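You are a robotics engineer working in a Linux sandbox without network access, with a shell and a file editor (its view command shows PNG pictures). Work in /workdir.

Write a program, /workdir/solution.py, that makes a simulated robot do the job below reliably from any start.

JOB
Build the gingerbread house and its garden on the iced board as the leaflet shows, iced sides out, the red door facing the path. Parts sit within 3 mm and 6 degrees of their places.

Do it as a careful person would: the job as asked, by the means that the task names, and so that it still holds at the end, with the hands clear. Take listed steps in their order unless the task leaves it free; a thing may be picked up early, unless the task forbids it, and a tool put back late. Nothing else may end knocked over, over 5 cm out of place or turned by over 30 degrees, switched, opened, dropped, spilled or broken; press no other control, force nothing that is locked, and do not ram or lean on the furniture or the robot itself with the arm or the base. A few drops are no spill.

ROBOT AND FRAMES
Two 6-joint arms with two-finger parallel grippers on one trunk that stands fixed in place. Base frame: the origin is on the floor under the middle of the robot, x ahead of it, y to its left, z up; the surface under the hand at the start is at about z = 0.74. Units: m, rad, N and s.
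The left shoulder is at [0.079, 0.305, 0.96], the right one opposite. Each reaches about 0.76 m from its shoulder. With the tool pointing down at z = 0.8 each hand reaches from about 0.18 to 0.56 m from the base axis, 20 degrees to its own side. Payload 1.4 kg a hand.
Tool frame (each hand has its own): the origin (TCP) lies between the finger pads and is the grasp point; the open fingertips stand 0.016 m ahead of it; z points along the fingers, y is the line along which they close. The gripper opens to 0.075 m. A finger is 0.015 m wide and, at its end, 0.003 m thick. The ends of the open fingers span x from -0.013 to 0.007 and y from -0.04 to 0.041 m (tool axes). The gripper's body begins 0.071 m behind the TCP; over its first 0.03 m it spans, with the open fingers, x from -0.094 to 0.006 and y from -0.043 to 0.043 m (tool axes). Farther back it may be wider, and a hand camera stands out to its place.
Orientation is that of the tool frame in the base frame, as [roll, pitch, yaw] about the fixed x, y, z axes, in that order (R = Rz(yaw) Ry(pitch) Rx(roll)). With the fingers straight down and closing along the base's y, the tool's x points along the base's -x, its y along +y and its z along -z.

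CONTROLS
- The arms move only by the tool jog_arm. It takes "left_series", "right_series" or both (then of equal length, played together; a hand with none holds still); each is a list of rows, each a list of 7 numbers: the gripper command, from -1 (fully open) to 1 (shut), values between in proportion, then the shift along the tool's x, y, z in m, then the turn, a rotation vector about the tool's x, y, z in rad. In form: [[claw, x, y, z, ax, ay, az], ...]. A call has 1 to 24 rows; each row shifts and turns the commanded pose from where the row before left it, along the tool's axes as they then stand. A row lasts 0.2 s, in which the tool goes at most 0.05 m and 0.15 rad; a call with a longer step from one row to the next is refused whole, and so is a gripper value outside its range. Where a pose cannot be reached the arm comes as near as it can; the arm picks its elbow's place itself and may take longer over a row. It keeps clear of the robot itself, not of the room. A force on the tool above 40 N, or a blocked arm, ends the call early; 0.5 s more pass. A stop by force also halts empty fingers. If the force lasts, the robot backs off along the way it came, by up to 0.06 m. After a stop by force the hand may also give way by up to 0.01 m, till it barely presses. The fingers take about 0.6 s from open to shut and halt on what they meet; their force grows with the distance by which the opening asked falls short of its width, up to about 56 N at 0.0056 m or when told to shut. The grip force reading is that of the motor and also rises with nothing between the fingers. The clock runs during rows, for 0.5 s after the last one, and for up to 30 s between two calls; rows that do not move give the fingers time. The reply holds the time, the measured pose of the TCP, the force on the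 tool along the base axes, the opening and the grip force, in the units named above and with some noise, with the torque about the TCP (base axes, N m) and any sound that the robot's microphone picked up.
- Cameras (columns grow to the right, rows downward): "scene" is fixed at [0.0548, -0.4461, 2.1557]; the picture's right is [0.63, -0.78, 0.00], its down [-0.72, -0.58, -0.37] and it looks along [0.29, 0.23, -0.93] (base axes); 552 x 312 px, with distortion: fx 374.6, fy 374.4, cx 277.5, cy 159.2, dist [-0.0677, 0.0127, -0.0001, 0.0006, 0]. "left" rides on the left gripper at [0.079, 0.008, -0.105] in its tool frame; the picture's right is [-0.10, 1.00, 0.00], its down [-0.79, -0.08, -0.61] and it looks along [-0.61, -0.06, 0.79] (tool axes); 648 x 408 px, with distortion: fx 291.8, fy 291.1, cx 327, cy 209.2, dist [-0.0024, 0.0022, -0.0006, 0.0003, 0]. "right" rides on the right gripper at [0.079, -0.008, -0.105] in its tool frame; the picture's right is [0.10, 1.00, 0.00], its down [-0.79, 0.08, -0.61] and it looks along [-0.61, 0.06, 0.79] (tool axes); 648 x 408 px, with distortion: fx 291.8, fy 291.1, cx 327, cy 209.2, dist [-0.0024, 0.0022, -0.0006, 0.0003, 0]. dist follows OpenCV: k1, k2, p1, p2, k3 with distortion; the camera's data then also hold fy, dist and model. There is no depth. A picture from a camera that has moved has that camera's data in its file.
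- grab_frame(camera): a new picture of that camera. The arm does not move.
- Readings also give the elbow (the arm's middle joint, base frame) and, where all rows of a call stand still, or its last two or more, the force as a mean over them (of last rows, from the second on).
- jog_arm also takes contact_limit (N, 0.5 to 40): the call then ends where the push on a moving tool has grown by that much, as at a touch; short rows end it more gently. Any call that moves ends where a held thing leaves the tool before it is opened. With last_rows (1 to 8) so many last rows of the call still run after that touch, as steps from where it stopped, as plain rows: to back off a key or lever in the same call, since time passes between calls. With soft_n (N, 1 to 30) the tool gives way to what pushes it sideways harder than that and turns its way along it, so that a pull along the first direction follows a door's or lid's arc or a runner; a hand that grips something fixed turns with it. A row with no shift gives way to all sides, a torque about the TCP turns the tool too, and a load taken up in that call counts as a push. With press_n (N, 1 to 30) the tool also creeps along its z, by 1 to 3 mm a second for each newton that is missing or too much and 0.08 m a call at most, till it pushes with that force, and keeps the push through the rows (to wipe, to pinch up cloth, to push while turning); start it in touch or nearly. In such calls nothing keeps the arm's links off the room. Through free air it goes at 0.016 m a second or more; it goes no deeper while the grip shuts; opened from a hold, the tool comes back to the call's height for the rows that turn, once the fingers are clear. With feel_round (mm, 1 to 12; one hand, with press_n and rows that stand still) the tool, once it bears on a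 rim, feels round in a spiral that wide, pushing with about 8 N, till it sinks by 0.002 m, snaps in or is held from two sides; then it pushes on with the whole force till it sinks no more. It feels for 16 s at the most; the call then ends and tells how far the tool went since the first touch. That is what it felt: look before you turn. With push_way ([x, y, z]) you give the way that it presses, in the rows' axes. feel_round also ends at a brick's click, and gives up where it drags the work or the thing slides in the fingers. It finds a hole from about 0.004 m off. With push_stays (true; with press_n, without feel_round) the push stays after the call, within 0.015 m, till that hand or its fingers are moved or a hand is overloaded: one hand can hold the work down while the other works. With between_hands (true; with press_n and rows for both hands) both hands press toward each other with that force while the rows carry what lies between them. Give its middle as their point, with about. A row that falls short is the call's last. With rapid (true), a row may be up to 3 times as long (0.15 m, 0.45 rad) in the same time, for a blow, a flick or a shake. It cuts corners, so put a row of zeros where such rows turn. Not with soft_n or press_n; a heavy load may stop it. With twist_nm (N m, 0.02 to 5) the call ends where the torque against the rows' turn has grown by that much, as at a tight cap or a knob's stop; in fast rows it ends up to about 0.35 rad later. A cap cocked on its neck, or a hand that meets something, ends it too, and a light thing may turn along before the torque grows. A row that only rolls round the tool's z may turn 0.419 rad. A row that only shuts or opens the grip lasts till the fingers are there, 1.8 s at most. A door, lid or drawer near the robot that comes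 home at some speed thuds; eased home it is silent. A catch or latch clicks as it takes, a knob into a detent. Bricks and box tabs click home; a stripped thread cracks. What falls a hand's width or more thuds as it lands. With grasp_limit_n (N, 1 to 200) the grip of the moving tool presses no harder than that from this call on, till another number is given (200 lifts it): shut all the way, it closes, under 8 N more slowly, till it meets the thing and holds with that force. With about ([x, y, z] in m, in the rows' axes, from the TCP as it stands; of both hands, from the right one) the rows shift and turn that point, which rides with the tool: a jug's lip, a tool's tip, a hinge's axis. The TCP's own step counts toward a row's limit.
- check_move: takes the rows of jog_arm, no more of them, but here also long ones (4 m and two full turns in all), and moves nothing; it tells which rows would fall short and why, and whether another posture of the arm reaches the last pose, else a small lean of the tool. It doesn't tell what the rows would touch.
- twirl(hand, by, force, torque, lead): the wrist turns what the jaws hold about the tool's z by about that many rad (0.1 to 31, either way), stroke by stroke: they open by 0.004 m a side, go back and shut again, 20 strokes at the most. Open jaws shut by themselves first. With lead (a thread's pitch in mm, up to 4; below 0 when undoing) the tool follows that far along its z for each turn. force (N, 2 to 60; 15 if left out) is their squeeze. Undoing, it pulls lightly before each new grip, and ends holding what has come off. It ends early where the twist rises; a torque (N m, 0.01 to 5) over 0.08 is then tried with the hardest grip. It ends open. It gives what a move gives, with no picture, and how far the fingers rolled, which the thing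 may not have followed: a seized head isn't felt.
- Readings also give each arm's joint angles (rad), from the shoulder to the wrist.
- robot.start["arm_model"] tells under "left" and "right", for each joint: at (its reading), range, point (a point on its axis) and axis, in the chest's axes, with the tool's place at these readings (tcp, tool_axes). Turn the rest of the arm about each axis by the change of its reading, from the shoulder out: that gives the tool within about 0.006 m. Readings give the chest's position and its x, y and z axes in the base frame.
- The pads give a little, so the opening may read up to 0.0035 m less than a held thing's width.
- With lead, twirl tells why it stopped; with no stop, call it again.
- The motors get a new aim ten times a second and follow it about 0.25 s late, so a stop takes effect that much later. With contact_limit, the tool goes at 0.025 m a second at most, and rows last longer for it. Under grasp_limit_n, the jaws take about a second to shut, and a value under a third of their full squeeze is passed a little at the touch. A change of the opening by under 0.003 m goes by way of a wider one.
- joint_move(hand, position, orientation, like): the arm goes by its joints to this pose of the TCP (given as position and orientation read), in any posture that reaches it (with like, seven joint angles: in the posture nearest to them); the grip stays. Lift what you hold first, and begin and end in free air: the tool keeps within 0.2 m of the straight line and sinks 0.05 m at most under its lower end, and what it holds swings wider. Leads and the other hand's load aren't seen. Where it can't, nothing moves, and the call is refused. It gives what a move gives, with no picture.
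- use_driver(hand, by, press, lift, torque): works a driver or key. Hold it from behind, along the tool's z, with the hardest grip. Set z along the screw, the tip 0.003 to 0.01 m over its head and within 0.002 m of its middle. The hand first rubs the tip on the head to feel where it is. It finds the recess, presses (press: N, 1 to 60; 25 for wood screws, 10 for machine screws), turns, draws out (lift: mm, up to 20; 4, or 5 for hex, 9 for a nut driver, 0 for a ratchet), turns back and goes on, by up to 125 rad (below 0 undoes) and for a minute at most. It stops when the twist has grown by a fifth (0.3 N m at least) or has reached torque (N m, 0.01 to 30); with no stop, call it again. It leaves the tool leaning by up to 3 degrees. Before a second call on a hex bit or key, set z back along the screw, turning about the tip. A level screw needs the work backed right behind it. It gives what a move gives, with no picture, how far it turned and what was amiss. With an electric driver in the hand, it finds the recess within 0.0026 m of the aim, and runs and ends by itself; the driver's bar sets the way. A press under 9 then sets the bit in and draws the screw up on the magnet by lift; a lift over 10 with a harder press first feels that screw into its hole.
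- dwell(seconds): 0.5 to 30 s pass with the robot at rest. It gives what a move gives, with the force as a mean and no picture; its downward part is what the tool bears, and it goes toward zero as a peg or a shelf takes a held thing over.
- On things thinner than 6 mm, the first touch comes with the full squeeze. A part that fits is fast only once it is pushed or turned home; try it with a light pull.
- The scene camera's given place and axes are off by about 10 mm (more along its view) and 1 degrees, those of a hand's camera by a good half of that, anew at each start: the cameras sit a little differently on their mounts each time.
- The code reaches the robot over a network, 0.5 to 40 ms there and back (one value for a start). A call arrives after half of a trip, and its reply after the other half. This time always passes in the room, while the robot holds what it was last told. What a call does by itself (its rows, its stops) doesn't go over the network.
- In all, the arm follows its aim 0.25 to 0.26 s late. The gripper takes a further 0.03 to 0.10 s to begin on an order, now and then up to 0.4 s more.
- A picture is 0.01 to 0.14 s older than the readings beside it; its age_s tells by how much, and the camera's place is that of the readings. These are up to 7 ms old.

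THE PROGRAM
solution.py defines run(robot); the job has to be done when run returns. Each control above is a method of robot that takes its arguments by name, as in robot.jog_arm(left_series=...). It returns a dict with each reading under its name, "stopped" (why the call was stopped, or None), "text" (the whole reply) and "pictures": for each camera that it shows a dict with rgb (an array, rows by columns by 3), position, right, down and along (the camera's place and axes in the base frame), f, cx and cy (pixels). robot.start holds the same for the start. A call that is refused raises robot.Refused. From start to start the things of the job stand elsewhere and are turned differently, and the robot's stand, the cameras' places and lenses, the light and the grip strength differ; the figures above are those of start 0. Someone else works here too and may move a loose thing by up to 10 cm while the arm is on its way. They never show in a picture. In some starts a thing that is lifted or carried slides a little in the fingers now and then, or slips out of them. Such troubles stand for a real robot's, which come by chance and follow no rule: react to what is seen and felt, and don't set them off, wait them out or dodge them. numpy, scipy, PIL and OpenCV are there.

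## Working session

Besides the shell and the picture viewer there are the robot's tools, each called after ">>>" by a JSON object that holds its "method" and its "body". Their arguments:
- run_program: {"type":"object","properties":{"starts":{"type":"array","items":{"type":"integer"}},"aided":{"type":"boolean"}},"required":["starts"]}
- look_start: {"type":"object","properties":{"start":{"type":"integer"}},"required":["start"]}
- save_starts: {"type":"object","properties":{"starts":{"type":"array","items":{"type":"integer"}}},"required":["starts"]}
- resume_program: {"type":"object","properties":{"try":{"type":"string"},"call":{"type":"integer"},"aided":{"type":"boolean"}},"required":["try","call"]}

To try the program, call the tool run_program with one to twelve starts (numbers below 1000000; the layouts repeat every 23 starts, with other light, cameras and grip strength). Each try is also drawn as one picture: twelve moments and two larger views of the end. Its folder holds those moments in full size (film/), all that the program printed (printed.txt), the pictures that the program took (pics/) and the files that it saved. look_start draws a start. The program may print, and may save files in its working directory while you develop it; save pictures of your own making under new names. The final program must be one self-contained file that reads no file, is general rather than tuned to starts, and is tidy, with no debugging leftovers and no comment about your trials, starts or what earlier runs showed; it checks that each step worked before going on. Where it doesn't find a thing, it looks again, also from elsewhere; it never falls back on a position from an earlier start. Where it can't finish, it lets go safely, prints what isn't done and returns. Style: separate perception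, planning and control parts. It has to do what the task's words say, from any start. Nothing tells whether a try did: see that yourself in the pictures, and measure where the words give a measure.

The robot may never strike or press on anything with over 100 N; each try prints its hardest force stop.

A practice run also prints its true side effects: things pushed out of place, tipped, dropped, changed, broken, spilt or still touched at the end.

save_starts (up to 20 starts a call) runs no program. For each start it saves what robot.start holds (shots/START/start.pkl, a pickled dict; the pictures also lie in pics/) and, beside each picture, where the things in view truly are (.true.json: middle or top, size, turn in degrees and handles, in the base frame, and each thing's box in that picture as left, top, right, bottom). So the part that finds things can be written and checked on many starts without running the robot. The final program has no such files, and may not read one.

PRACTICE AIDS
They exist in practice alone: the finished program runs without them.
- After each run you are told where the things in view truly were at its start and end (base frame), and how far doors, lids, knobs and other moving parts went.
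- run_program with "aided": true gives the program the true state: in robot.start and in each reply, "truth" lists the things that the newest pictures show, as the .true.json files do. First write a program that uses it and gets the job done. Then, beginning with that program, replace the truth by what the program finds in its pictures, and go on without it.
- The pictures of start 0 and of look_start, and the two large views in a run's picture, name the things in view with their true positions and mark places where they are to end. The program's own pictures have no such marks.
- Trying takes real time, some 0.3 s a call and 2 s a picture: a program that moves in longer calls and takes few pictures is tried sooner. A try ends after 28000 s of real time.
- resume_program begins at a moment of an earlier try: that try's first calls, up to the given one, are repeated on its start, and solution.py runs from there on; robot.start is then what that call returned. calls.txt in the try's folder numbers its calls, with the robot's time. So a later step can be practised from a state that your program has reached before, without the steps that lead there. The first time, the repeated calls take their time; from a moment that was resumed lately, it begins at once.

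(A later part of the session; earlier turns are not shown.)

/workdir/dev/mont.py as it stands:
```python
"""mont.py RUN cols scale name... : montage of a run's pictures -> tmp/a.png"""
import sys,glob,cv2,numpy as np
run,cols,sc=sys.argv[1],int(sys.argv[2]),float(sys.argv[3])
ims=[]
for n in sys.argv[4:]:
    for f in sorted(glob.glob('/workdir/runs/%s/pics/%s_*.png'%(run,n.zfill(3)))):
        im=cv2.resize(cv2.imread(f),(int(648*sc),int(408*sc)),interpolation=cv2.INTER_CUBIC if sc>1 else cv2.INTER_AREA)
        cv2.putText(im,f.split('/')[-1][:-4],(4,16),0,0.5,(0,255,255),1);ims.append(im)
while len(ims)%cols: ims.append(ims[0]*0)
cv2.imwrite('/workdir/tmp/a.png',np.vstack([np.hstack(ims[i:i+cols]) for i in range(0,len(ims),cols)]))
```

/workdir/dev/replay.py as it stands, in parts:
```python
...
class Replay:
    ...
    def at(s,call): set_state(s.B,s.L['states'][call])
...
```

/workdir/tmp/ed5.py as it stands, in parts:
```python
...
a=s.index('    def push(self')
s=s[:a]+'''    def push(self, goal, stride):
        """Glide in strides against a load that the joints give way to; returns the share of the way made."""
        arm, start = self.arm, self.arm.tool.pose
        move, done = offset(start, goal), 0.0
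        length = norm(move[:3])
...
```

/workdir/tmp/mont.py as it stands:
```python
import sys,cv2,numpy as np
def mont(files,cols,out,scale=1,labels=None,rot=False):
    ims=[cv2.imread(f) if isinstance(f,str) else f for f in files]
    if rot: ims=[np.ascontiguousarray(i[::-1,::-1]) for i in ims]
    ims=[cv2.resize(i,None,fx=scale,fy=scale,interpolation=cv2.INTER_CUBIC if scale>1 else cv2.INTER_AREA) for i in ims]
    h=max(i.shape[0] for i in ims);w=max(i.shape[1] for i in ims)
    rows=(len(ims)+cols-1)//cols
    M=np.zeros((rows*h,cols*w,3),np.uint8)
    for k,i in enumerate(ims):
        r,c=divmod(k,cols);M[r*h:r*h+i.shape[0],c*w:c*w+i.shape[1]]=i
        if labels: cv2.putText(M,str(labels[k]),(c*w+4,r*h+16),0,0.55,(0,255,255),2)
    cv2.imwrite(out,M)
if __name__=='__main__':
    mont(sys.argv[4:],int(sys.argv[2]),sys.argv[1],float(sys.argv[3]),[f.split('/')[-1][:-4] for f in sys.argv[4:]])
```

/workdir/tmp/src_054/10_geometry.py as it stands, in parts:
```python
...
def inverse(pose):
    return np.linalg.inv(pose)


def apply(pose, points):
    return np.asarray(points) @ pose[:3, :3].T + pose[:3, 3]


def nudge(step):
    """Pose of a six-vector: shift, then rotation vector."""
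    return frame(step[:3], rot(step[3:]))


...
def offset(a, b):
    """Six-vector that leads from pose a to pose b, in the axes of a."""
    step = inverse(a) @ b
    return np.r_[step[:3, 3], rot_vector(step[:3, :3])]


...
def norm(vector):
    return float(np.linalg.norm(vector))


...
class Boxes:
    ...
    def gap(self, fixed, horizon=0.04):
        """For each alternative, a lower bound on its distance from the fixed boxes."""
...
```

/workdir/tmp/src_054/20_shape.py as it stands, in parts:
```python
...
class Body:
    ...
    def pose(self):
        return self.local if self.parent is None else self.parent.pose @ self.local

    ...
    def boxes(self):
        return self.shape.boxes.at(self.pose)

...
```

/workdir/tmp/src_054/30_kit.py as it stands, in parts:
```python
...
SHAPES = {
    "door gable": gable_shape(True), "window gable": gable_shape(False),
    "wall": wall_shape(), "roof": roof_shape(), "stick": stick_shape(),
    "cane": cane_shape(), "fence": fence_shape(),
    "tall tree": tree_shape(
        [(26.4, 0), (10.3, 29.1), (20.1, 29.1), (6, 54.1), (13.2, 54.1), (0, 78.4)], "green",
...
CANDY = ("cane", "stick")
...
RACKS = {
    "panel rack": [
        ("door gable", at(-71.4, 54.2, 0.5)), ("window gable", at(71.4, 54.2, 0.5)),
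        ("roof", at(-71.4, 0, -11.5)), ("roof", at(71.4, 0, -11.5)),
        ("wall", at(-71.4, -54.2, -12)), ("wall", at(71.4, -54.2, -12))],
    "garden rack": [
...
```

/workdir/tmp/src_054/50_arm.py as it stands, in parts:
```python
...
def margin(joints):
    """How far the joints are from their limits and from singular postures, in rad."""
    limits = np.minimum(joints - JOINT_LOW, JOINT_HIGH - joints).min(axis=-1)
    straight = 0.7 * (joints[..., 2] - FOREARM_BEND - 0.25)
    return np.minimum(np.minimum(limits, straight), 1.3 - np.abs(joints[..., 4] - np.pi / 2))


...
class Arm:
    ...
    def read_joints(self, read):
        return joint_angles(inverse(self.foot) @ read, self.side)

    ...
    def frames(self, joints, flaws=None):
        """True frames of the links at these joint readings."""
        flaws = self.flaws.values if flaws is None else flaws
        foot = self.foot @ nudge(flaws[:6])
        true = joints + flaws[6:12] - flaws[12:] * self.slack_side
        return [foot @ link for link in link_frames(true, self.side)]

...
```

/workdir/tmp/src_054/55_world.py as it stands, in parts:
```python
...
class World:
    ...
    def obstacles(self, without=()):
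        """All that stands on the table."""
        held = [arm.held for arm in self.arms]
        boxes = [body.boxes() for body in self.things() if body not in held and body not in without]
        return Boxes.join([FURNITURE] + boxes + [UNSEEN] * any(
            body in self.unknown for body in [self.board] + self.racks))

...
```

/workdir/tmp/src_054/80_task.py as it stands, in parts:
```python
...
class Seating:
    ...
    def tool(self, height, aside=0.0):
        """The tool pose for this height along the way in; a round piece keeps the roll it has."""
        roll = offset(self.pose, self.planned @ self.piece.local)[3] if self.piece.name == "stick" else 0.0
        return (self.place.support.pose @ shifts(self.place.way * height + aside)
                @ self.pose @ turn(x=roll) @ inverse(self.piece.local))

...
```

```bash
cd /workdir && cat dev/lib.py | head -30; cat > tmp/y1.py <<'E'
exec(open('/workdir/dev/replay.py').read())
for run in sys.argv[1:]:
    R=Replay(run);W=R.W;held=None
    for c in sorted(R.L['states']):
        R.at(c);arm=next((a for a in W.arms if a.held),None)
        if arm is None: held=None;continue
        if held is arm.held: continue
        held=p=arm.held;ob=W.obstacles()
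        # next jog of that arm
        for k in range(c,c+6):
            n,kw,r=R.L['log'][k]
            if arm.name+'_series' in kw and len(kw[arm.name+'_series'])>4: break
        else: continue
        D=R.B.drives[arm];P=D.command;out=[];p0=arm.tool.pose[:3,3]
        for row in kw[arm.name+'_series'][:14]:
            P=P@nudge(np.array(row[1:]));T=arm.frames(arm.read_joints(P)-D.droop)[-1]
            d=(T[:3,3]-p0)*1e3;out.append((norm(d[:2]),p.shape.boxes.at(T@p.local).gap(ob,0.08)*1e3))
        out=np.array(out);g0=p.boxes().gap(ob,0.08)*1e3
        at_=lambda s:np.interp(s,np.maximum.accumulate(out[:,0]),out[:,1])
        if g0<9 or at_(30)<20: print(run,c,p.name,arm.name[0],'margin %.2f gap0 %.0f; gap after 15/30/60 mm: %.0f %.0f %.0f'%(margin(arm.joints),g0,at_(15),at_(30),at_(60)))
E
python3 tmp/y1.py 055_start108 055_start111 $(ls runs | grep ^053 | head -6)
```

```text
import glob as _g,pickle,json,time,sys
import os
if os.path.exists("/workdir/tmp/a.png"): os.remove("/workdir/tmp/a.png")
for _f in sorted(_g.glob('/workdir/src/*.py')): exec(compile(open(_f).read(),_f,'exec'))
np.set_printoptions(precision=3,suppress=True,linewidth=170)
sys.path.insert(0,'/workdir/tmp')
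from mont import mont
def overlay(e,s=2):
    v=e.view;I=cv2.resize(np.clip(v.photo,0,255).astype(np.uint8)[:,:,::-1],None,fx=s,fy=s,interpolation=cv2.INTER_CUBIC)
    for p,o in zip(e.pixels,e.found() if len(e.pixels) else []):
        q=(p+.5)*s*e.shrink-.5
        cv2.circle(I,(int(q[0]*8),int(q[1]*8)),int(3*s),(0,255,0) if o else (255,0,255),-1,cv2.LINE_AA,3)
    return np.ascontiguousarray(I[::-1,::-1]) if v.size[0]>600 else I
def synth(v,learn=True):
    I=np.clip(Drawing(v,1).paint(v.photo,learn),0,255).astype(np.uint8)[:,:,::-1]
    return np.ascontiguousarray(I[::-1,::-1] if v.size[0]>600 else I)
def start_of(n): return pickle.load(open(f'/workdir/shots/{n}/start.pkl','rb'))
def truth_of(n):
    T={}
    for f in _g.glob(f'/workdir/shots/{n}/pics/*.true.json'):
        for t in json.load(open(f))['things']:
            for k,m in (('iced house board','board'),('wall panel rack','panel rack'),('garden piece rack','garden rack')):
                if t['name']==k: T[m]=(t['centre'][0],t['centre'][1],t['yaw'])
    return T
055_start108 122 door gable r margin 0.21 gap0 3; gap after 15/30/60 mm: 37 51 49
055_start108 183 wall r margin 0.56 gap0 6; gap after 15/30/60 mm: 44 47 42
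055_start108 273 roof r margin 0.51 gap0 6; gap after 15/30/60 mm: 22 36 42
055_start108 314 roof l margin 0.36 gap0 7; gap after 15/30/60 mm: 31 54 80
055_start111 195 wall r margin 0.29 gap0 -1; gap after 15/30/60 mm: 38 35 48
055_start111 481 cane l margin 0.89 gap0 4; gap after 15/30/60 mm: 32 48 50
055_start111 520 cane r margin 0.23 gap0 6; gap after 15/30/60 mm: 22 21 27
053_start69 37 window gable r margin 0.32 gap0 3; gap after 15/30/60 mm: 41 43 44
053_start69 226 wall r margin 0.16 gap0 8; gap after 15/30/60 mm: 42 53 76
053_start69 345 roof r margin 0.60 gap0 4; gap after 15/30/60 mm: 31 44 58
053_start69 503 cane r margin 0.46 gap0 9; gap after 15/30/60 mm: 60 54 50
053_start70 463 cane r margin 0.39 gap0 9; gap after 15/30/60 mm: 21 32 80
053_start70 498 cane l margin 0.83 gap0 11; gap after 15/30/60 mm: 8 8 8
053_start70 544 cane r margin 0.49 gap0 7; gap after 15/30/60 mm: 26 40 50
053_start70 662 small tree r margin 0.28 gap0 9; gap after 15/30/60 mm: 29 33 49
053_start73 386 roof l margin 0.49 gap0 9; gap after 15/30/60 mm: 53 80 80
053_start73 544 cane l margin 0.96 gap0 8; gap after 15/30/60 mm: 3 3 3
053_start73 586 cane r margin 0.38 gap0 6; gap after 15/30/60 mm: 37 30 38
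053_start73 639 tall tree l margin 0.28 gap0 5; gap after 15/30/60 mm: 22 27 33
053_start75 345 roof l margin 0.26 gap0 8; gap after 15/30/60 mm: 43 67 80
053_start78 67 window gable l margin 0.18 gap0 19; gap after 15/30/60 mm: 19 20 49
053_start78 281 roof l margin 0.34 gap0 8; gap after 15/30/60 mm: 40 62 80
053_start78 473 cane r margin 0.38 gap0 8; gap after 15/30/60 mm: 38 52 80
053_start78 518 cane r margin 0.50 gap0 7; gap after 15/30/60 mm: 25 30 51
053_start80 698 fence l margin 0.38 gap0 9; gap after 15/30/60 mm: 33 47 65
```

```bash
cd /workdir && wc tmp/thin.txt; head -c 1500 tmp/thin.txt; echo; for f in x2 x3 x4 x5; do echo "--- $f"; cut -c1-200 dev/$f.py | head -16; done; grep -l "crash" runs/*/printed.txt | tr '\n' ' '
```

```text
  23  430 3487 tmp/thin.txt
 0 [ 0.505 -0.15 ] 11.6:rlr   inf:      2.5:r     7.3:lr    1.2:r     7.2:lr    2.3:r     0.9:r     0.7:r     0.4:r     0.2:r     0.5:r     0.5:r    5s
 1 [ 0.555 -0.05 ]  inf:      inf:      6.3:l    12.7:lr    6.5:lr    7.6:lr    4.3:r    12.5:rlr  10.3:rlr   1.3:r     0.6:r     1.1:r     0.8:r    6s
 2 [ 0.505 -0.1  ]  7.0:lr    0.6:l     6.1:lr   11.4:lr    5.7:lr    5.3:l     2.6:r     1.0:r     1.1:r     0.5:r     0.3:r     0.6:r     0.6:r    6s
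 3 [0.555 0.   ]  inf:      7.3:lr    2.5:l     8.8:lr    1.3:r     6.9:lr   12.2:rl   12.6:rlr  10.5:rlr  10.7:rlr   9.9:rlr   1.3:r     1.2:r    16s
 4 [ 0.505 -0.15 ] 12.0:rlr   inf:      2.5:r    11.7:lr    1.4:r     7.6:lr    2.2:r     0.9:r     0.9:r     2.8:l     0.3:r     1.7:r     0.5:r    4s
 5 [0.505 0.   ] 10.3:lrl   0.6:l     2.9:l     2.6:l     5.7:lr    8.2:lr    7.0:r    12.4:rlr   2.4:r     0.7:r     0.4:r     0.6:r     0.5:r    14s
 6 [0.505 0.   ]  inf:      inf:      1.4:l     2.6:l     6.2:lr    7.7:lr    3.7:r    12.4:rlr   0.8:r     0.7:r     0.5:r     0.6:r     0.5:r    6s
 7 [0.555 0.05 ]  inf:      9.7:lrl   1.4:l    11.1:lr    1.3:l     6.6:lr    7.6:l    12.5:rlr  10.2:rlr   0.3:l     0.8:r     0.5:l     0.9:l    14s
 8 [0.505 0.   ]  5.5:lr    1.0:l     1.1:l     2.6:l     6.5:lr    7.3:lr    3.7:r    12.4:rlr   2.2:r     0.7:r     0.4:r     0.6:l     0.7:r    7s
 9 [0.505 0.   ]  inf:      inf:      1.2:l     2.6:l     inf:      inf:      3.7:r    12.5:rlr  10.3:rlr   0.9:r     0.5:r     0.6:l     1
--- x2
def approach(B,arm,piece,grasp):
    W=B.world;D=B.drives[arm];members=W.on(piece.parent)
    D.open(float(grasp.openings))
    B.go(arm,arm.solve(piece.pose@grasp.poses@shift(z=-STAND_OFF)))
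    W.belief.loosen(piece.parent,(0.002,0.002,0,0,0,0.01))
    B.eyes.match([B.eyes.view(arm)],members,members,NORMAL)
    D.settle(piece.pose@grasp.poses@shift(z=-STAND_OFF),PADS,0.0015,2)
    D.glide(piece.pose@grasp.poses)
    B.eyes.match([B.eyes.view(arm)],members,members,FINE)
    D.settle(piece.pose@grasp.poses,PADS,0.001)
    print('  grasp offset',offset(grasp.poses,inverse(piece.pose)@arm.tool.pose)*1e3)
def main(B):
    global VERBOSE
    VERBOSE=False
    W=B.world;arm=W.arms[1];p=W.pieces[10]
    G=B.planner.takes(arm,p);g=G[G.costs.argmin()];print(desc(arm,g))
--- x3
def main(B):
    global VERBOSE
    VERBOSE=False
    W=B.world;pl=W.places[1];p=W.pieces[0];arm=W.arms[0];D=B.drives[arm]
    D.glide(shift(z=0.025)@arm.tool.pose);q0=arm.joints.copy();T0_=arm.tool.pose
    rng=np.random.default_rng(0);tip=inverse(arm.tool.pose)@p.pose@shift(z=-0.011)
    def trial(name,way,k_f,extra,ramp,n=8,still=0):
        E=[];X=[];t=SPY.t
        dq=arm.solve(shifts(-np.array(way)*1e-3)@T0_)-arm.solve(T0_);sg=np.sign(dq)
        for k in range(n):
            q=arm.solve(shifts(rng.normal(0,0.0015,3))@T0_)
            swing=dq+sg*(k_f*FRICTION+extra)
            D.send(q-sg*FRICTION+np.outer(ramp,swing),still=still)
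            E.append((q-arm.joints)*1e3);X.append(((arm.read_pose(arm.joints)@tip)[:3,3]-(arm.read_pose(q)@tip)[:3,3])*1e3)
        E=np.array(E);X=np.array(X)
        print(name,'%.1fs'%((SPY.t-t)/n),'dq',np.round(dq*1e3),'lag',np.round(E.mean(0)),'sd',np.round(E.std(0),1),'tip',X.mean(0),'sd',X.std(0))
--- x4
def main(B):
    W=B.world
    if not STATE: B.survey();mark('surveyed')
    for pl in W.places[7:]:
        n=0
        while pl.piece is None and n<6: B.advance(pl);mark(pl.name);n+=1
VERBOSE=0
--- x5
def main(B):
    W=B.world;B.survey();arm=W.arms[0];D=B.drives[arm];rng=np.random.default_rng(1)
    def cmd(ask,limit):
        r=SPY.jog_arm(left_series=[[1-ask/37.5,0,0,0,0,0,0]],grasp_limit_n=limit)
        for a in W.arms: a.take_reading(r)
        D.grip=1-ask/37.5
        return r['left_grip_width']*1e3,r['left_finger_force'],'crash' in r['text']
    for p,ask,lim in ((W.pieces[0],65.4,8.5),(W.pieces[1],65.4,8.5)):
        G=B.planner.takes(arm,p,np.array([0,0,0.025]));G=G[G.widths>0.06]
        if not np.isfinite(G.costs.min()): print('Trying none');continue
        g=G[G.costs.argmin()]
        def pinch(w):
            out=[];D.jaws(0.075)
            for k in range(24):
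                x=cmd(ask,lim);out.append('%.0f'%x[1]+('X' if x[2] else ''))
                cmd(75,lim)
runs/008_start2/printed.txt runs/009_start2/printed.txt runs/010_start2/printed.txt runs/011_start2/printed.txt runs/012_start2/printed.txt runs/013_start2/printed.txt runs/015_start2/printed.txt runs/038_start2/printed.txt runs/041_start23/printed.txt runs/041_start34/printed.txt runs/041_start39/printed.txt runs/042_start23/printed.txt runs/042_start34/printed.txt runs/042_start50/printed.txt runs/044_start23/printed.txt runs/044_start34/printed.txt runs/044_start50/printed.txt runs/045_start39/printed.txt runs/046_start23/printed.txt runs/046_start34/printed.txt runs/046_start39/printed.txt runs/046_start50/printed.txt runs/047_start25/printed.txt runs/047_start34/printed.txt runs/047_start45/printed.txt 
```

```bash
cd /workdir && for r in 008 009 010 011 012 013 014 015 016 017 018 019 020 021; do echo "## $r $(sed -n '/^def main/,$p' runs/${r}_start2/solution.py | grep -i "jog_arm\|for .* in" | head -3 | tr '\n' ' ' | cut -c1-260)"; grep -v "fit\|glide\|^==\|^$\|MISSING" runs/${r}_start2/printed.txt | cut -c1-110 | tail -7; done 2>&1 | head -120
```

```text
## 008     for b in [W.board]+W.racks: print(b.name,b.pose[:3,3]*1e3,heading(b.pose)/DEG)     R=B.planner.route(p,pl,[(a,B.planner.takes(a,p)) for a in W.arms]);print(R.cost,[desc(*h) for h in R.holds])     for k in range(3): 
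viewpoint 0.6213510036468506
  piece off [-2.   -0.89 -4.22 -9.5   7.3   7.33]
  piece off [-0.17  1.8   1.54  1.32  2.61  2.24]
  piece off [-1.09  2.08 -1.61  3.19  4.91  6.6 ]
  piece off [-0.12  0.9   0.31 -0.94  1.36  2.25]
left flaws [  0.2  -1.6  -1.    3.4 -22.   -0.9   0.1  15.    9.4 -24.1  11.3  80.8   3.1  -0.3  -0.2   0.6  -
right flaws [  0.8   3.3  -3.3  -3.8 -19.8   6.7   1.7   1.6   8.7 -21.9  46.4  40.    2.8  -0.    0.    0.1  
## 009 
right_finger_force: 0.0
right_joint angles: [-0.253, -0.309, 0.0, 1.508, 1.449, 1.567, -0.25]
right_elbow: [-0.0019, -0.2848, 1.2121]
left joints allow a turn about the tool's z of: [0.175, -4.014]
chest position: [0.0001, -0.0002, 0.96]
chest axes: [[1.0, 0.0, 0.0], [0.0, 1.0, 0.0], [0.0, 0.0, 1.0]]
heard: crash
## 010 
11 43.4 0.0111 0.0 [-0.9, -0.6, -0.4] [0.5134, 0.3542, 0.8266] []
7.5 44.5 0.0072 0.2 [0.5, 0.5, -0.8] [0.5135, 0.3543, 0.8268] []
7 50.4 0.0072 0.3 [1.5, 0.6, 0.4] [0.5136, 0.3542, 0.827] []
6.6 51.8 0.0069 0.8 [1.2, 0.8, 0.6] [0.5137, 0.3543, 0.8272] ['heard: crash']
## 011 
1 44.5 0.0071 3.4 [-0.1, 0.5, -0.4] [0.5135, 0.3545, 0.8267] []
2 45.6 0.0071 3.4 [0.1, -0.3, 0.3] [0.5135, 0.3545, 0.8268] []
[{'name': 'gingerbread door gable', 'centre': [0.515, 0.335, 0.807], 'size': [0.116, 0.007, 0.119], 'yaw': -79
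3 46.8 0.0071 2.9 [0.4, -0.2, -0.2] [0.5136, 0.3546, 0.8268] []
4 48.0 0.0071 2.9 [1.4, -0.5, -0.2] [0.5137, 0.3545, 0.8266] []
5 49.1 0.0071 2.9 [0.6, -0.2, 0.1] [0.5137, 0.3545, 0.8267] []
6 50.7 0.0058 8.3 [1.2, 1.0, -0.4] [0.5137, 0.3542, 0.8267] ['heard: crash']
## 012 
6.9 51.4 0.0078 0.1 [1.3, -0.1, 0.5] [0.5141, 0.3544, 0.827] []
6.7 52.7 0.0078 0.0 [2.0, 1.0, -0.7] [0.5139, 0.3542, 0.8274] []
6.5 54.1 0.0078 0.1 [1.8, 0.6, -1.2] [0.5139, 0.3542, 0.8275] []
6.3 55.4 0.0078 0.1 [0.6, 0.1, 0.6] [0.5136, 0.3544, 0.8275] []
6.1 56.7 0.0078 0.0 [1.0, 0.6, -0.7] [0.5138, 0.3542, 0.8275] []
5.9 58.3 0.0068 7.1 [0.7, -0.4, -0.1] [0.5134, 0.3542, 0.8275] []
5.6 59.8 0.0194 0.0 [0.9, 0.7, 0.0] [0.514, 0.3548, 0.8277] ['heard: crash']
## 013 
(1, 11, 0.9) 43.9 0.0071 3.4 [-0.1, 0.5, -0.4] [0.5135, 0.3545, 0.8267] []
(1, 12.3, 1.7) 46.5 0.0059 5.2 [-0.2, 0.5, 0.0] [0.5129, 0.3542, 0.8267] ['heard: crash']
## 014 
19.75 20.3/0.1N/0.8s | 19.5 19.4/0.0N/1.2s | 19.25 19.4/0.1N/0.8s | 19.0 19.4/0.1N/0.7s | 18.75 19.4/0.0N/0.8s
limit 1 39.7/0.0N/0.9s 17.7/0.0N/1.7s 9.0/0.1N/1.5s 6.3/0.1N/1.3s 0.0/5.8N/0.7s 10.1/0.1N/1.4s
limit 3 40.2/0.0N/0.9s 20.8/0.1N/1.7s 8.2/0.1N/1.4s 7.8/0.1N/0.9s 0.0/0.1N/1.0s 9.9/0.1N/0.9s
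limit 7 39.9/0.1N/0.9s 20.6/0.2N/1.8s 10.8/0.1N/1.1s 6.7/0.1N/1.3s 0.0/4.8N/0.9s 9.9/0.1N/0.9s
limit 8 40.0/0.1N/1.0s 19.5/0.0N/1.7s 9.1/0.1N/1.1s 7.6/0.0N/1.3s 0.2/0.0N/0.9s 10.0/0.1N/0.8s
limit 15 39.9/0.0N/0.9s 21.9/0.1N/2.1s 10.3/0.1N/1.2s 6.5/0.1N/1.2s 0.2/5.1N/1.0s 9.8/0.0N/0.9s
limit 200 40.1/0.0N/1.0s 19.9/0.0N/0.9s 9.9/0.0N/0.9s 6.0/0.2N/1.2s 0.0/43.9N/0.7s 10.2/0.0N/1.0s
## 015 
11 43.1 0.0111 0.0 [-0.9, -0.6, -0.4] [0.5133, 0.3542, 0.8266] []
1 44.5 0.0071 3.4 [-0.1, 0.5, -0.4] [0.5135, 0.3545, 0.8267] []
lift 46.4 0.0071 3.4 [-0.1, 0.2, -1.3] [0.5131, 0.3537, 0.8639] []
[{'name': 'gingerbread door gable', 'centre': [0.514, 0.335, 0.844], 'size': [0.116, 0.007, 0.119], 'yaw': -79
4 47.4 0.0071 3.0 [-0.1, -0.1, -0.7] [0.5137, 0.3537, 0.8647] []
6 48.9 0.0056 9.1 [0.2, -0.3, -1.3] [0.5137, 0.3537, 0.8648] ['heard: crash']
[{'name': 'gingerbread door gable', 'centre': [-7.75, -0.25, -59.952], 'size': [0.116, 0.007, 0.119], 'yaw': -
## 016 
7.2: (e0.1 7.1 3.4N 0.9s) (e-0.1 7.9 0.1N 1.0s) (e0.0 6.8 0.5N 1.0s) (e-0.2 7.0 0.0N 0.9s) (e0.0 8.1 0.0N 0.7s
7.0: (e0.3 6.7 6.0N 0.8s) (e0.1 6.8 0.7N 0.9s) (e-0.2 7.0 0.3N 0.9s) (e0.1 6.6 4.9N 0.7s) (e-0.2 7.8 0.1N 0.8s
6.8: (e-0.2 7.6 0.0N 0.9s) (e0.3 6.9 1.6N 5.5s) (e0.3 6.8 5.3N 0.7s) (e0.1 6.8 6.4N 1.0s) (e0.2 7.1 5.8N 0.9s)
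6.6: (e-0.1 6.8 5.3N 0.7s) (e-0.1 7.0 6.0N 0.7s) (e-0.1 7.2 6.0N 1.0s) (e-0.1 7.1 6.7N 0.9s) (e-0.2 7.7 0.1N 0
6.4: (e-0.4 7.1 0.7N 0.8s) (e0.1 7.3 0.2N 1.2s)  BROKE False True
## 017 
## 018 
## 019 
start 13.20 sd 0.19 ctrl 6.45 predicted 4.7 got (20.8, 0.1, 1.1999999999999957, True)
## 020         r=SPY.jog_arm(right_series=[[1-2*w/75,0,0,0,0,0,0]]*n,**k);dt=r['time']-T[0];T[0]=r['time']     for ask in np.r_[np.repeat(np.arange(8.2,5.0,-0.3),5),4.5,4,3.5,3,2,1,0]: 
  File "solution.py", line 1274, in __init__
    self.arms = [Arm(name, start, self.belief) for name in SIDES]
                 ~~~^^^^^^^^^^^^^^^^^^^^^^^^^^
  File "solution.py", line 1164, in __init__
    self.mount = inverse(read) @ read_camera(start["pictures"][name])
                                             ~~~~~~~~~~~~~~~~~^^^^^^
KeyError: 'left'
## 021         r=SPY.jog_arm(right_series=[[1-2*w/75,0,0,0,0,0,0]]*n,**k);dt=r['time']-T[0];T[0]=r['time']     for ask in np.r_[np.repeat(np.arange(8.2,5.0,-0.3),5),4.5,4,3.5,3,2,1,0]: 
r(w8 at 4,61 z[0.5, 0.0, -0.9] y[0.0, 1.0, 0.0] c0.3)
  grasp offset [-0.29  0.05 -0.32 -1.38 -2.15 -0.7 ]
8.2: 14.4 > 8.3 0.1N 0.9s | 8.2: 14.4 > 8.7 0.1N 0.7s | 8.2: 13.8 > 8.0 1.3N 1.0s | 8.2: 14.1 > 8.1 0.1N 1.0s 
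left flaws [ -0.3  -1.8  -2.5  12.5 -11.8   2.6  -0.7   2.9  -1.1 -19.5   7.8  74.6   2.8  -0.5   0.4   0.3  -
right flaws [  0.5   3.9  -3.2  -4.2 -14.7   5.4   1.4   3.9  -2.5 -12.9  47.2  39.2   3.    0.2  -0.1   0.3  
```

```bash
cd /workdir && cat > tmp/y2.py <<'E'
exec(open('/workdir/dev/lib.py').read())
import zlib
names=['overhead','board','leaflet','r1','r2']+[k for r in RACKS for k,_ in RACKS[r]]
rows=[]
for d in sorted(sum([_g.glob('/workdir/runs/%s_*'%r) for r in sys.argv[1:]],[])):
    try: L=pickle.loads(zlib.decompress(open(d+'/log.pkl','rb').read()))
    except Exception: continue
    F=L['fits'];seen={}
    for i,f in enumerate(F[:-1]):
        S=f['state']
        for a,(pl,fl,h,dr) in enumerate(S['arms']):
            tool=18+4*a
            if h is None or S['bodies'][h][1]!=tool: seen.pop(a,None);continue
            if a not in seen or seen[a][0]!=h: seen[a]=[h,S['bodies'][h][0],i,f['views'][0][0],False]
            e=seen[a]
            if not e[4] and f['views'][0][0]>e[3]+1:
                e[4]=True;loc=S['bodies'][h][0];o=offset(inverse(e[1]),inverse(loc))*1e3
                G=inverse(e[1]);mid=apply(e[1],SHAPES[names[h]].middle)*1e3
                rows.append((d.split('/')[-1],e[3],names[h],'lr'[a],np.hypot(mid[0],mid[2]-5),o,pl['squeeze'],G[:3,3]*1e3))
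pickle.dump(rows,open('tmp/y2.pkl','wb'))
B=[r for r in rows if r[2] not in CANDY]
print(len(B),'biscuit holds')
for lo,hi in ((0,20),(20,30),(30,40),(40,50),(50,80)):
    X=np.array([r[5] for r in B if lo<=r[4]<hi]);print(lo,hi,len(X),'rot y abs median %.0f p90 %.0f max %.0f'%tuple(np.percentile(abs(X[:,4]),(50,90,100))),'shift p90 %.1f'%np.percentile(np.hypot(X[:,0],X[:,2]),90))
for r in sorted(B,key=lambda r:-abs(r[5][4])-10*np.hypot(r[5][0],r[5][2]))[:28]: print(*r[:4],'lever %.0f'%r[4],np.round(r[5]).astype(int),'%.1fN'%r[6],np.round(r[7][[0,2]]))
E
python3 tmp/y2.py 048 049 050 051 052 053 055
```

```text
604 biscuit holds
0 20 157 rot y abs median 5 p90 18 max 293 shift p90 2.2
20 30 187 rot y abs median 6 p90 23 max 237 shift p90 3.4
30 40 116 rot y abs median 7 p90 28 max 327 shift p90 2.9
40 50 19 rot y abs median 8 p90 31 max 123 shift p90 2.7
50 80 125 rot y abs median 7 p90 23 max 215 shift p90 2.5
049_start49 195 wall l lever 32 [  -2   -1  -19    1 -327  -10] 5.1N [33. 44.]
053_start73 758 fence r lever 11 [  0  -1 -12  -6 293  23] 4.8N [10. 22.]
053_start85 300 wall l lever 26 [-13   0   1   4 139  -9] 4.3N [-17.   5.]
053_start85 168 door gable l lever 29 [   1    0    2    4 -237    5] 4.4N [-33.  56.]
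049_start43 782 fence r lever 25 [   2    0   -2   12 -231   11] 4.3N [25. 21.]
053_start73 393 roof l lever 60 [ -1   0   0  -5 215   4] 5.5N [-63.  54.]
053_start80 612 tall tree l lever 27 [ -8  -1   4   6 123  44] 5.3N [-13.   9.]
049_start40 238 wall l lever 57 [  0   0  -3   6 154   6] 4.1N [-61.  24.]
053_start80 632 tall tree r lever 15 [  0   0  -7  -5 -94 -14] 5.1N [ 7. 52.]
055_start108 319 roof l lever 24 [  1   0  -9  -2 -64 -11] 5.1N [ 1. 73.]
053_start85 744 tall tree r lever 7 [ -3   0 -14  11   4  27] 5.2N [ 5. 45.]
053_start84 404 roof l lever 25 [  1   0  -6   0 -71  -4] 5.0N [-8. 72.]
049_start43 326 wall r lever 49 [ -1   0  -1  -9 123  16] 5.0N [49. 52.]
049_start27 349 roof l lever 60 [  0   0   0  -4 128   7] 4.7N [-63.  53.]
053_start84 317 wall l lever 26 [  4   0  -1  -7 -77   1] 5.2N [-23.   8.]
051_start19 52 window gable r lever 31 [ -4   0  -3   3 -67   3] 5.8N [-35.  51.]
053_start83 54 window gable r lever 21 [ -4   0  -2   0 -74  -2] 4.9N [-25.  53.]
049_start27 273 wall r lever 22 [ -2   0   2   1 -82   2] 4.6N [-13.  52.]
051_start13 355 roof r lever 62 [  2   0   1   3 -85   0] 4.3N [-67.  48.]
049_start24 70 window gable l lever 29 [ 10  -2  -1  17   5 -32] 4.5N [-5. 82.]
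051_start16 743 tall tree r lever 12 [ -1   0  -6   2 -32  -8] 4.6N [12. 44.]
049_start24 338 roof l lever 63 [ -1  -1   1  18 -77  -1] 4.9N [-67.  50.]
049_start27 86 window gable r lever 23 [ -4   0  -3   4 -43   7] 5.3N [-26.  48.]
053_start78 224 roof l lever 59 [ 0  0  0  1 89  4] 5.7N [-57.  71.]
053_start73 161 door gable l lever 24 [ -1   0   0   0 -79  -3] 5.1N [-27.  46.]
053_start85 47 window gable l lever 39 [ 3  0 -1 10 50  5] 4.9N [34. 33.]
049_start42 318 roof l lever 25 [  1   0  -7  -2 -17 -13] 4.9N [ 1. 74.]
053_start85 143 door gable r lever 31 [ 5 -1  4 -2 17  5] 4.6N [24. 73.]
```

```bash
cd /workdir && head -30 dev/grip.py | cut -c1-200; for r in 017 018 019 021; do echo "## $r"; sed -n '/^def main/,$p' runs/${r}_start2/solution.py | cut -c1-200 | tail -14; done; grep "^8.2" runs/021_start2/printed.txt | tr '|' '\n' | awk '{printf "%s%s>%s,%s,%s  ",$1,$2,$4,$5,$6}' | cut -c1-1800; grep -h "^Trying" runs/047_*/notes.txt runs/046_start50/notes.txt | cut -c1-200
```

```text
"""grip.py RUN c0 c1 : asked opening, readings"""
import sys,pickle,zlib,glob,numpy as np
L=pickle.loads(zlib.decompress(open(sorted(glob.glob('/workdir/runs/%s*'%sys.argv[1]))[0]+'/log.pkl','rb').read()))
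for c in range(int(sys.argv[2]),int(sys.argv[3])+1):
    n,kw,k=L['log'][c-1-L['call0']]
    if n!='jog_arm': print(c,n,kw);continue
    key=next(a for a in kw if 'series' in a);s=key.split('_')[0];R=np.array(kw[key])
    print(c,s,'t%.1f rows %d'%(k['time'],len(R)),'ask %.1f->%.1f'%((1-R[0,0])*37.5,(1-R[-1,0])*37.5),'move',np.round(R[:,1:4].sum(0)*1e3,1),'w %.1f F %.1f'%(k[s+'_grip_width']*1e3,k[s+'_finger_force']
## 017
## 018
## 019
## 021
    VERBOSE=False
    W=B.world;arm=W.arms[1];p=W.pieces[10]
    G=B.planner.takes(arm,p);g=G[G.costs.argmin()];print(desc(arm,g))
    approach(B,arm,p,g);mark('at cane')
    T=[SPY.t]
    def go(w,n=1,**k):
        r=SPY.jog_arm(right_series=[[1-2*w/75,0,0,0,0,0,0]]*n,**k);dt=r['time']-T[0];T[0]=r['time']
        return r['right_grip_width']*1e3,r['right_finger_force'],dt,'heard' in r['text']
    for ask in np.r_[np.repeat(np.arange(8.2,5.0,-0.3),5),4.5,4,3.5,3,2,1,0]:
        a=go(14);b=go(ask);print('%.1f: %.1f > %.1f %.1fN %.1fs |'%(ask,a[0],*b[:3]),end=' ')
        if a[3] or b[3]: print('BROKE');return

CALL0=10
STATE='eJzUunk8lVsbP2xONCCJUiRpNiWz684s8xSKMs/zPMsYQsZkSuZkyBQh1qakyFiGylCiIsqYJNVvy3ae0znPc855P5/zez/ve/+xv3vf61rfda1rWOta9739ya7QHyP6efkmHIzc4Oxi7+BgapKgHEnmYurhkqDTSUJE5GJpayrMys3JTWVjauai72DvbOlia
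8.2:14.4>8.3,0.1N,0.9s  8.2:14.4>8.7,0.1N,0.7s  8.2:13.8>8.0,1.3N,1.0s  8.2:14.1>8.1,0.1N,1.0s  8.2:14.2>8.5,0.1N,0.9s  7.9:14.4>8.8,0.2N,0.9s  7.9:13.6>8.0,4.5N,0.9s  7.9:13.8>8.1,1.4N,0.8s  7.9:13.9>8.1,0.1N,5.6s  7.9:14.2>8.2,0.1N,0.9s  7.6:14.4>7.6,7.3N,0.9s  7.6:13.8>7.9,2.3N,5.5s  7.6:14.1>8.3,1.1N,0.8s  7.6:14.0>8.5,0.0N,1.7s  7.6:13.4>8.1,4.7N,1.0s  7.3:13.8>7.8,7.3N,1.4s  7.3:13.8>14.3,0.1N,1.6s  7.3:13.8>7.4,40.7N,0.7s  7.3:14.4>7.8,8.2N,0.8s  7.3:14.0>14.0,0.0N,1.7s  7.0:14.8>7.3,43.2N,0.9s  7.0:14.4>7.9,7.7N,0.9s  7.0:13.7>7.1,41.5N,1.1s  7.0:14.2>7.9,8.7N,1.0s  7.0:14.0>7.2,41.8N,1.2s  6.7:14.2>7.9,7.8N,0.9s  6.7:14.1>7.3,42.0N,0.7s  6.7:14.1>7.7,8.0N,0.8s  6.7:13.8>7.2,42.0N,1.2s  6.7:14.3>7.9,8.5N,1.0s  6.4:13.9>7.5,12.3N,0.9s  6.4:13.6>7.3,42.5N,1.1s  6.4:14.0>7.0,43.1N,1.2s  6.4:14.2>6.9,43.3N,1.2s  6.4:14.1>7.0,43.2N,1.2s  6.1:14.1>6.9,42.9N,0.9s  6.1:14.1>6.8,43.6N,1.1s  6.1:14.1>7.2,42.3N,1.1s  6.1:14.1>7.3,43.4N,1.2s  6.1:14.2>6.9,43.2N,1.2s  5.8:13.9>7.0,43.4N,0.9s  5.8:14.2>6.9,43.2N,0.7s  5.8:14.0>7.1,43.3N,1.1s  5.8:13.9>6.8,43.2N,1.2s  5.8:14.1>7.2,42.9N,0.9s  5.5:14.3>7.3,42.6N,0.9s  5.5:14.2>7.0,43.2N,1.3s  5.5:14.3>7.3,43.4N,0.7s  5.5:13.9>7.0,43.7N,1.2s  5.5:14.0>6.8,43.2N,1.0s  5.2:13.9>7.4,46.5N,0.9s  5.2:14.5>7.6,27.7N,1.2s  5.2:14.2>7.5,27.2N,1.2s  5.2:14.3>7.2,27.1N,1.5s  5.2:14.2>7.5,26.7N,1.5s  4.5:14.2>7.2,45.8N,1.2s  4.0:14.1>7.1,46.0N,1.2s  3.5:14.3>7.3,47.7N,1.0s  3.0:14.0>7.1,47.0N,0.9s  2.0:14.2>7.5,29.1N,5.5s  1.0:14.3>7.0,57.2N,0.9s  0.0:14.1>6.7,57.1N,1.0s  ==call>t=177,real=159,end;  
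Trying 10.4 8 6 6 6 6 6 6 6 5 5 6 6 6 6 6 6 5 6' 5 6 7 6 6 6 6 6 6 6 5 6 6 6 6 5 5 6 6 6 6 6
Trying the right hand missed the window gable
Trying 66.33 4' 12 4 3' 3' 4' 12 4 3' 4' 12 4 3' 4' 0'X
Trying the right hand missed the door gable
Trying 10.4 10 60'X
Trying the right hand missed the window gable
Trying a piece has slipped out of the fingers
Trying 10.4 0 20 8 6 19 8 10 20 6 5 5 6 6 5 5 5 6 5 5 6 6 6 5 6 5 6 5 5 6 6 5 5 6 6 6 6 5 6 5 6
Trying the right hand missed the window gable
Trying none
Trying 10.4 8 41'X
Trying the right hand missed the window gable
Trying a piece has slipped out of the fingers
Trying door 3' 3' 4' 13 4 3' 4' 4' 3' 4' 4' 3' 5 6 5 6 0X
Trying wind 4X
Trying fenc 1' 5 15 3 6 10 2 5 16 2 5 16 2 5 16 2 5 16 2 5 11' 2 5 16
Trying fenc 3 0'X
```

```bash
cd /workdir && python3 - <<'E'
import cv2,numpy as np
d='runs/054_start109/pics/'
ims=[]
for n,b in (('851_left',(150,40,350,220)),('855_left',(150,40,350,220)),('858_left',(150,40,350,220)),('863_left',(150,40,350,220)),('868_left',(150,40,350,220)),('900_right',(448,90,648,270))):
    I=cv2.imread(d+n+'.png')[b[1]:b[3],b[0]:b[2]][::-1,::-1]
    I=cv2.resize(I,None,fx=2.4,fy=2.4,interpolation=cv2.INTER_CUBIC);cv2.putText(I,n,(4,16),0,0.5,(0,255,255),1);ims.append(I)
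cv2.imwrite('tmp/a.png',np.vstack([np.hstack(ims[:3]),np.hstack(ims[3:])]))
E
```

```text
(no output)
```

View /workdir/tmp/a.png

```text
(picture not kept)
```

```bash
cd /workdir && grep -n "^class \|^def \|^    def \|^[A-Z_]* = " src/10_geometry.py src/20_shape.py src/40_vision.py | cut -d: -f2- | cut -c1-130 | tr '\n' ';' | sed 's/    def /./g'; sed -n '/^class Boxes/,$p' src/10_geometry.py
```

```text
16:MM = 1e-3;17:DEG = np.pi / 180;18:TABLE_Z = 0.74;21:def rot(vector):;26:def rot_vector(matrix):;30:def frame(position=(0, 0, 0), rotation=None):;38:def shift(x=0.0, y=0.0, z=0.0):;42:def turn(x=0.0, y=0.0, z=0.0):;46:def shifts(vectors):;53:def turns(axis, angles):;63:def inverse(pose):;67:def apply(pose, points):;71:def nudge(step):;76:def nudges(steps):;82:def offset(a, b):;88:def between(a, b, count):;94:def orthonormal(matrix):;99:def heading(pose):;103:def norm(vector):;107:def misfit(pose, other, spots):;112:class Boxes:;115:.__init__(self, poses, halves):;118:.at(self, poses):;122:.join(parts):;126:.gap(self, fixed, horizon=0.04):;143:def separation(centres, axes, halves, fixed_halves, horizon):;6:PAINT = {  # colour under full light, RGB;14:def rectangle(x0, y0, x1, y1):;18:def arc(x, y, rx, ry=None, start=0, stop=360, count=10):;24:def ribbon(line, width):;35:def mirrored(half):;41:def anticlockwise(loop):;48:def inset(loop, by):;53:def cut(polygon, level, sign):;65:class Shape:;68:.__init__(self):;73:.face(self, loops, paint):;77:.loft(self, rings, paint, caps=True):;89:.box(self, low, high, paint, solid=True):;95:.block(self, low, high, lean=0.0):;100:.panel(self, outline, holes=()):;108:.ice(self, outline, paint, height=0.4):;112:.pipe(self, line, width, height, paint="icing"):;122:.sweet(self, x, z, paint, radius, height):;127:.candy(self, centres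, sides, radius, phase):;145:.finish(self):;166:def lying(outline, z):;170:def standing(outline, y):;174:class Body:;177:.__init__(self, name, shape=None, parent=None, local=None):;182:.pose(self):;186:.middle(self):;189:.put(self, pose):;192:.rides_on(self, other):;195:.boxes(self):;199:.supposed(self, pose):;208:.move(self, step):;211:.attach(self, parent):;6:NEAR = 0.01;7:HIDDEN = list(PAINT).index("hidden");8:TABLE = list(PAINT).index("table");9:COLOURS = np.array(list(PAINT.values()), np.float32);12:def spread(counts):;18:def clip_near(starts, ends, owners):;34:def rasterise(starts, ends, owners, planes, lens, size):;61:def scaled_lens(lens, scale):;65:class Drawing:;68:.__init__(self, view, shrink):;95:.paint(self, photo, learn):;117:.rays(self):;123:.nearest_face(self, pixels, normals):;137:class View:;140:.__init__(self, picture, camera, bodies):;153:.but(self, **changes):;158:.shrunk(self, shrink):;163:.project(self, points):;168:def edge_pixels(picture, allowed):;186:def unshaded(picture):;191:def slopes(picture, pixels, normals, reach):;203:class Edges:;208:.__init__(self, view, wanted, shrink, reach=0, learn=False):;226:.compare(self, model, photo):;237:.pull(self, pose):;245:.jacobian(self, free):;254:.information(self, bodies, pose):;259:.of(self, bodies):;262:.worth(self):;266:.found(self):;271:class Belief:;274:.__init__(self):;278:.rows(self, things):;281:.about(self, things):;285:.doubt(self, thing, sigma, pivot=None):;293:.loosen(self, thing, sigma, pivot=None):;302:.loosen_together(self, steps):;307:.predict(self, thing, sources, gain, noise):;314:.update(self, things, step, covariance):;324:def best_guess(merit, jacobian, centre, covariance, reach):;342:def solve_step(edge_sets, free, centre, covariance, search):;369:def uncertain(belief, views, wanted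):;376:ROUGH = ((4, 12, True, False), (2, 6, False, False), (1, 4, False, True), (1, 3, False, True));377:NORMAL = ((2, 8, True, False), (1, 4, False, True), (1, 3, False, True));378:FINE = ((1, 6, True, True), (1, 3, False, True));381:class Fit:;384:.__init__(self, belief, views, wanted, stages=NORMAL):;399:.accept(self):;402:.finds(self, bodies):;410:.agreement(self, bodies):;418:.merit(self, bodies):;423:def hues(colours, brightness=0.1):;428:class Ground:;433:.__init__(self, view, cell):;445:.grid(self, low, high):;450:.features(picture, pixels):;454:.likeness(self, body, members, radius):;481:.peaks(self, body, members, radius, yaws, count, within=np.inf):;498:.candidates(self, body, members, radius, yaws):;509:def patches(shape):;530:class Surprise:;535:.__init__(self, view, piece):;545:.distance(self, hue, other):;548:.at(self, points):;557:.blobs(self, shape, count=2):;576:.score(self, shape, poses):;591:def hunt(surprises, shape, poses, pivot, sigma, count=3):;class Boxes:
    """Oriented boxes; leading axes of the poses stand for alternatives."""

    def __init__(self, poses, halves):
        self.poses, self.halves = poses, halves

    def at(self, poses):
        return Boxes(np.asarray(poses)[..., None, :, :] @ self.poses, self.halves)

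    @staticmethod
    def join(parts):
        return Boxes(np.concatenate([part.poses for part in parts], axis=-3),
                     np.concatenate([part.halves for part in parts]))

    def gap(self, fixed, horizon=0.04):
        """For each alternative, a lower bound on its distance from the fixed boxes."""
        poses = self.poses.reshape(-1, len(self.halves), 4, 4)
        into = inverse(fixed.poses)
        gaps = np.full(len(poses), horizon)
        for first in range(0, len(poses), 200):
            part = poses[first:first + 200]
            centres = (part[..., 3] @ into[:, :3].reshape(-1, 4).T).reshape(part.shape[:2] + (-1, 3))
            outside = np.maximum(np.abs(centres) - fixed.halves, 0)
            reach = (np.linalg.norm(self.halves, axis=1) + horizon)[:, None]
            case, own, other = np.nonzero(np.einsum("...i,...i", outside, outside) < reach ** 2)
            np.minimum.at(gaps, first + case, separation(
                centres[case, own, other], into[other, :3, :3] @ part[case, own, :3, :3],
                self.halves[own], fixed.halves[other], horizon))
        return gaps.reshape(self.poses.shape[:-3])


def separation(centres, axes, halves, fixed_halves, horizon):
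    """Widest gap along any separating axis, between boxes and boxes at the origin."""
    sizes = np.abs(axes)
    gaps = np.maximum(
        np.abs(centres) - fixed_halves - np.einsum("nij,nj->ni", sizes, halves),
        np.abs(np.einsum("nij,ni->nj", axes, centres)) - halves
        - np.einsum("nij,ni->nj", sizes, fixed_halves)).max(axis=1, initial=-1)
    near = gaps < horizon
    axes = axes[near]
    ways = np.cross(np.eye(3)[None, :, None], axes.transpose(0, 2, 1)[:, None]).reshape(-1, 9, 3)
    ways /= np.maximum(np.linalg.norm(ways, axis=2, keepdims=True), 1e-9)
    skew = (np.abs(ways @ centres[near, :, None]) - np.abs(ways) @ fixed_halves[near, :, None]
            - np.abs(ways @ axes) @ halves[near, :, None])
    skew[np.abs(ways).sum(axis=2) < 0.5] = -1
    gaps[near] = np.maximum(gaps[near], skew[..., 0].max(axis=1, initial=-1))
    return gaps
```

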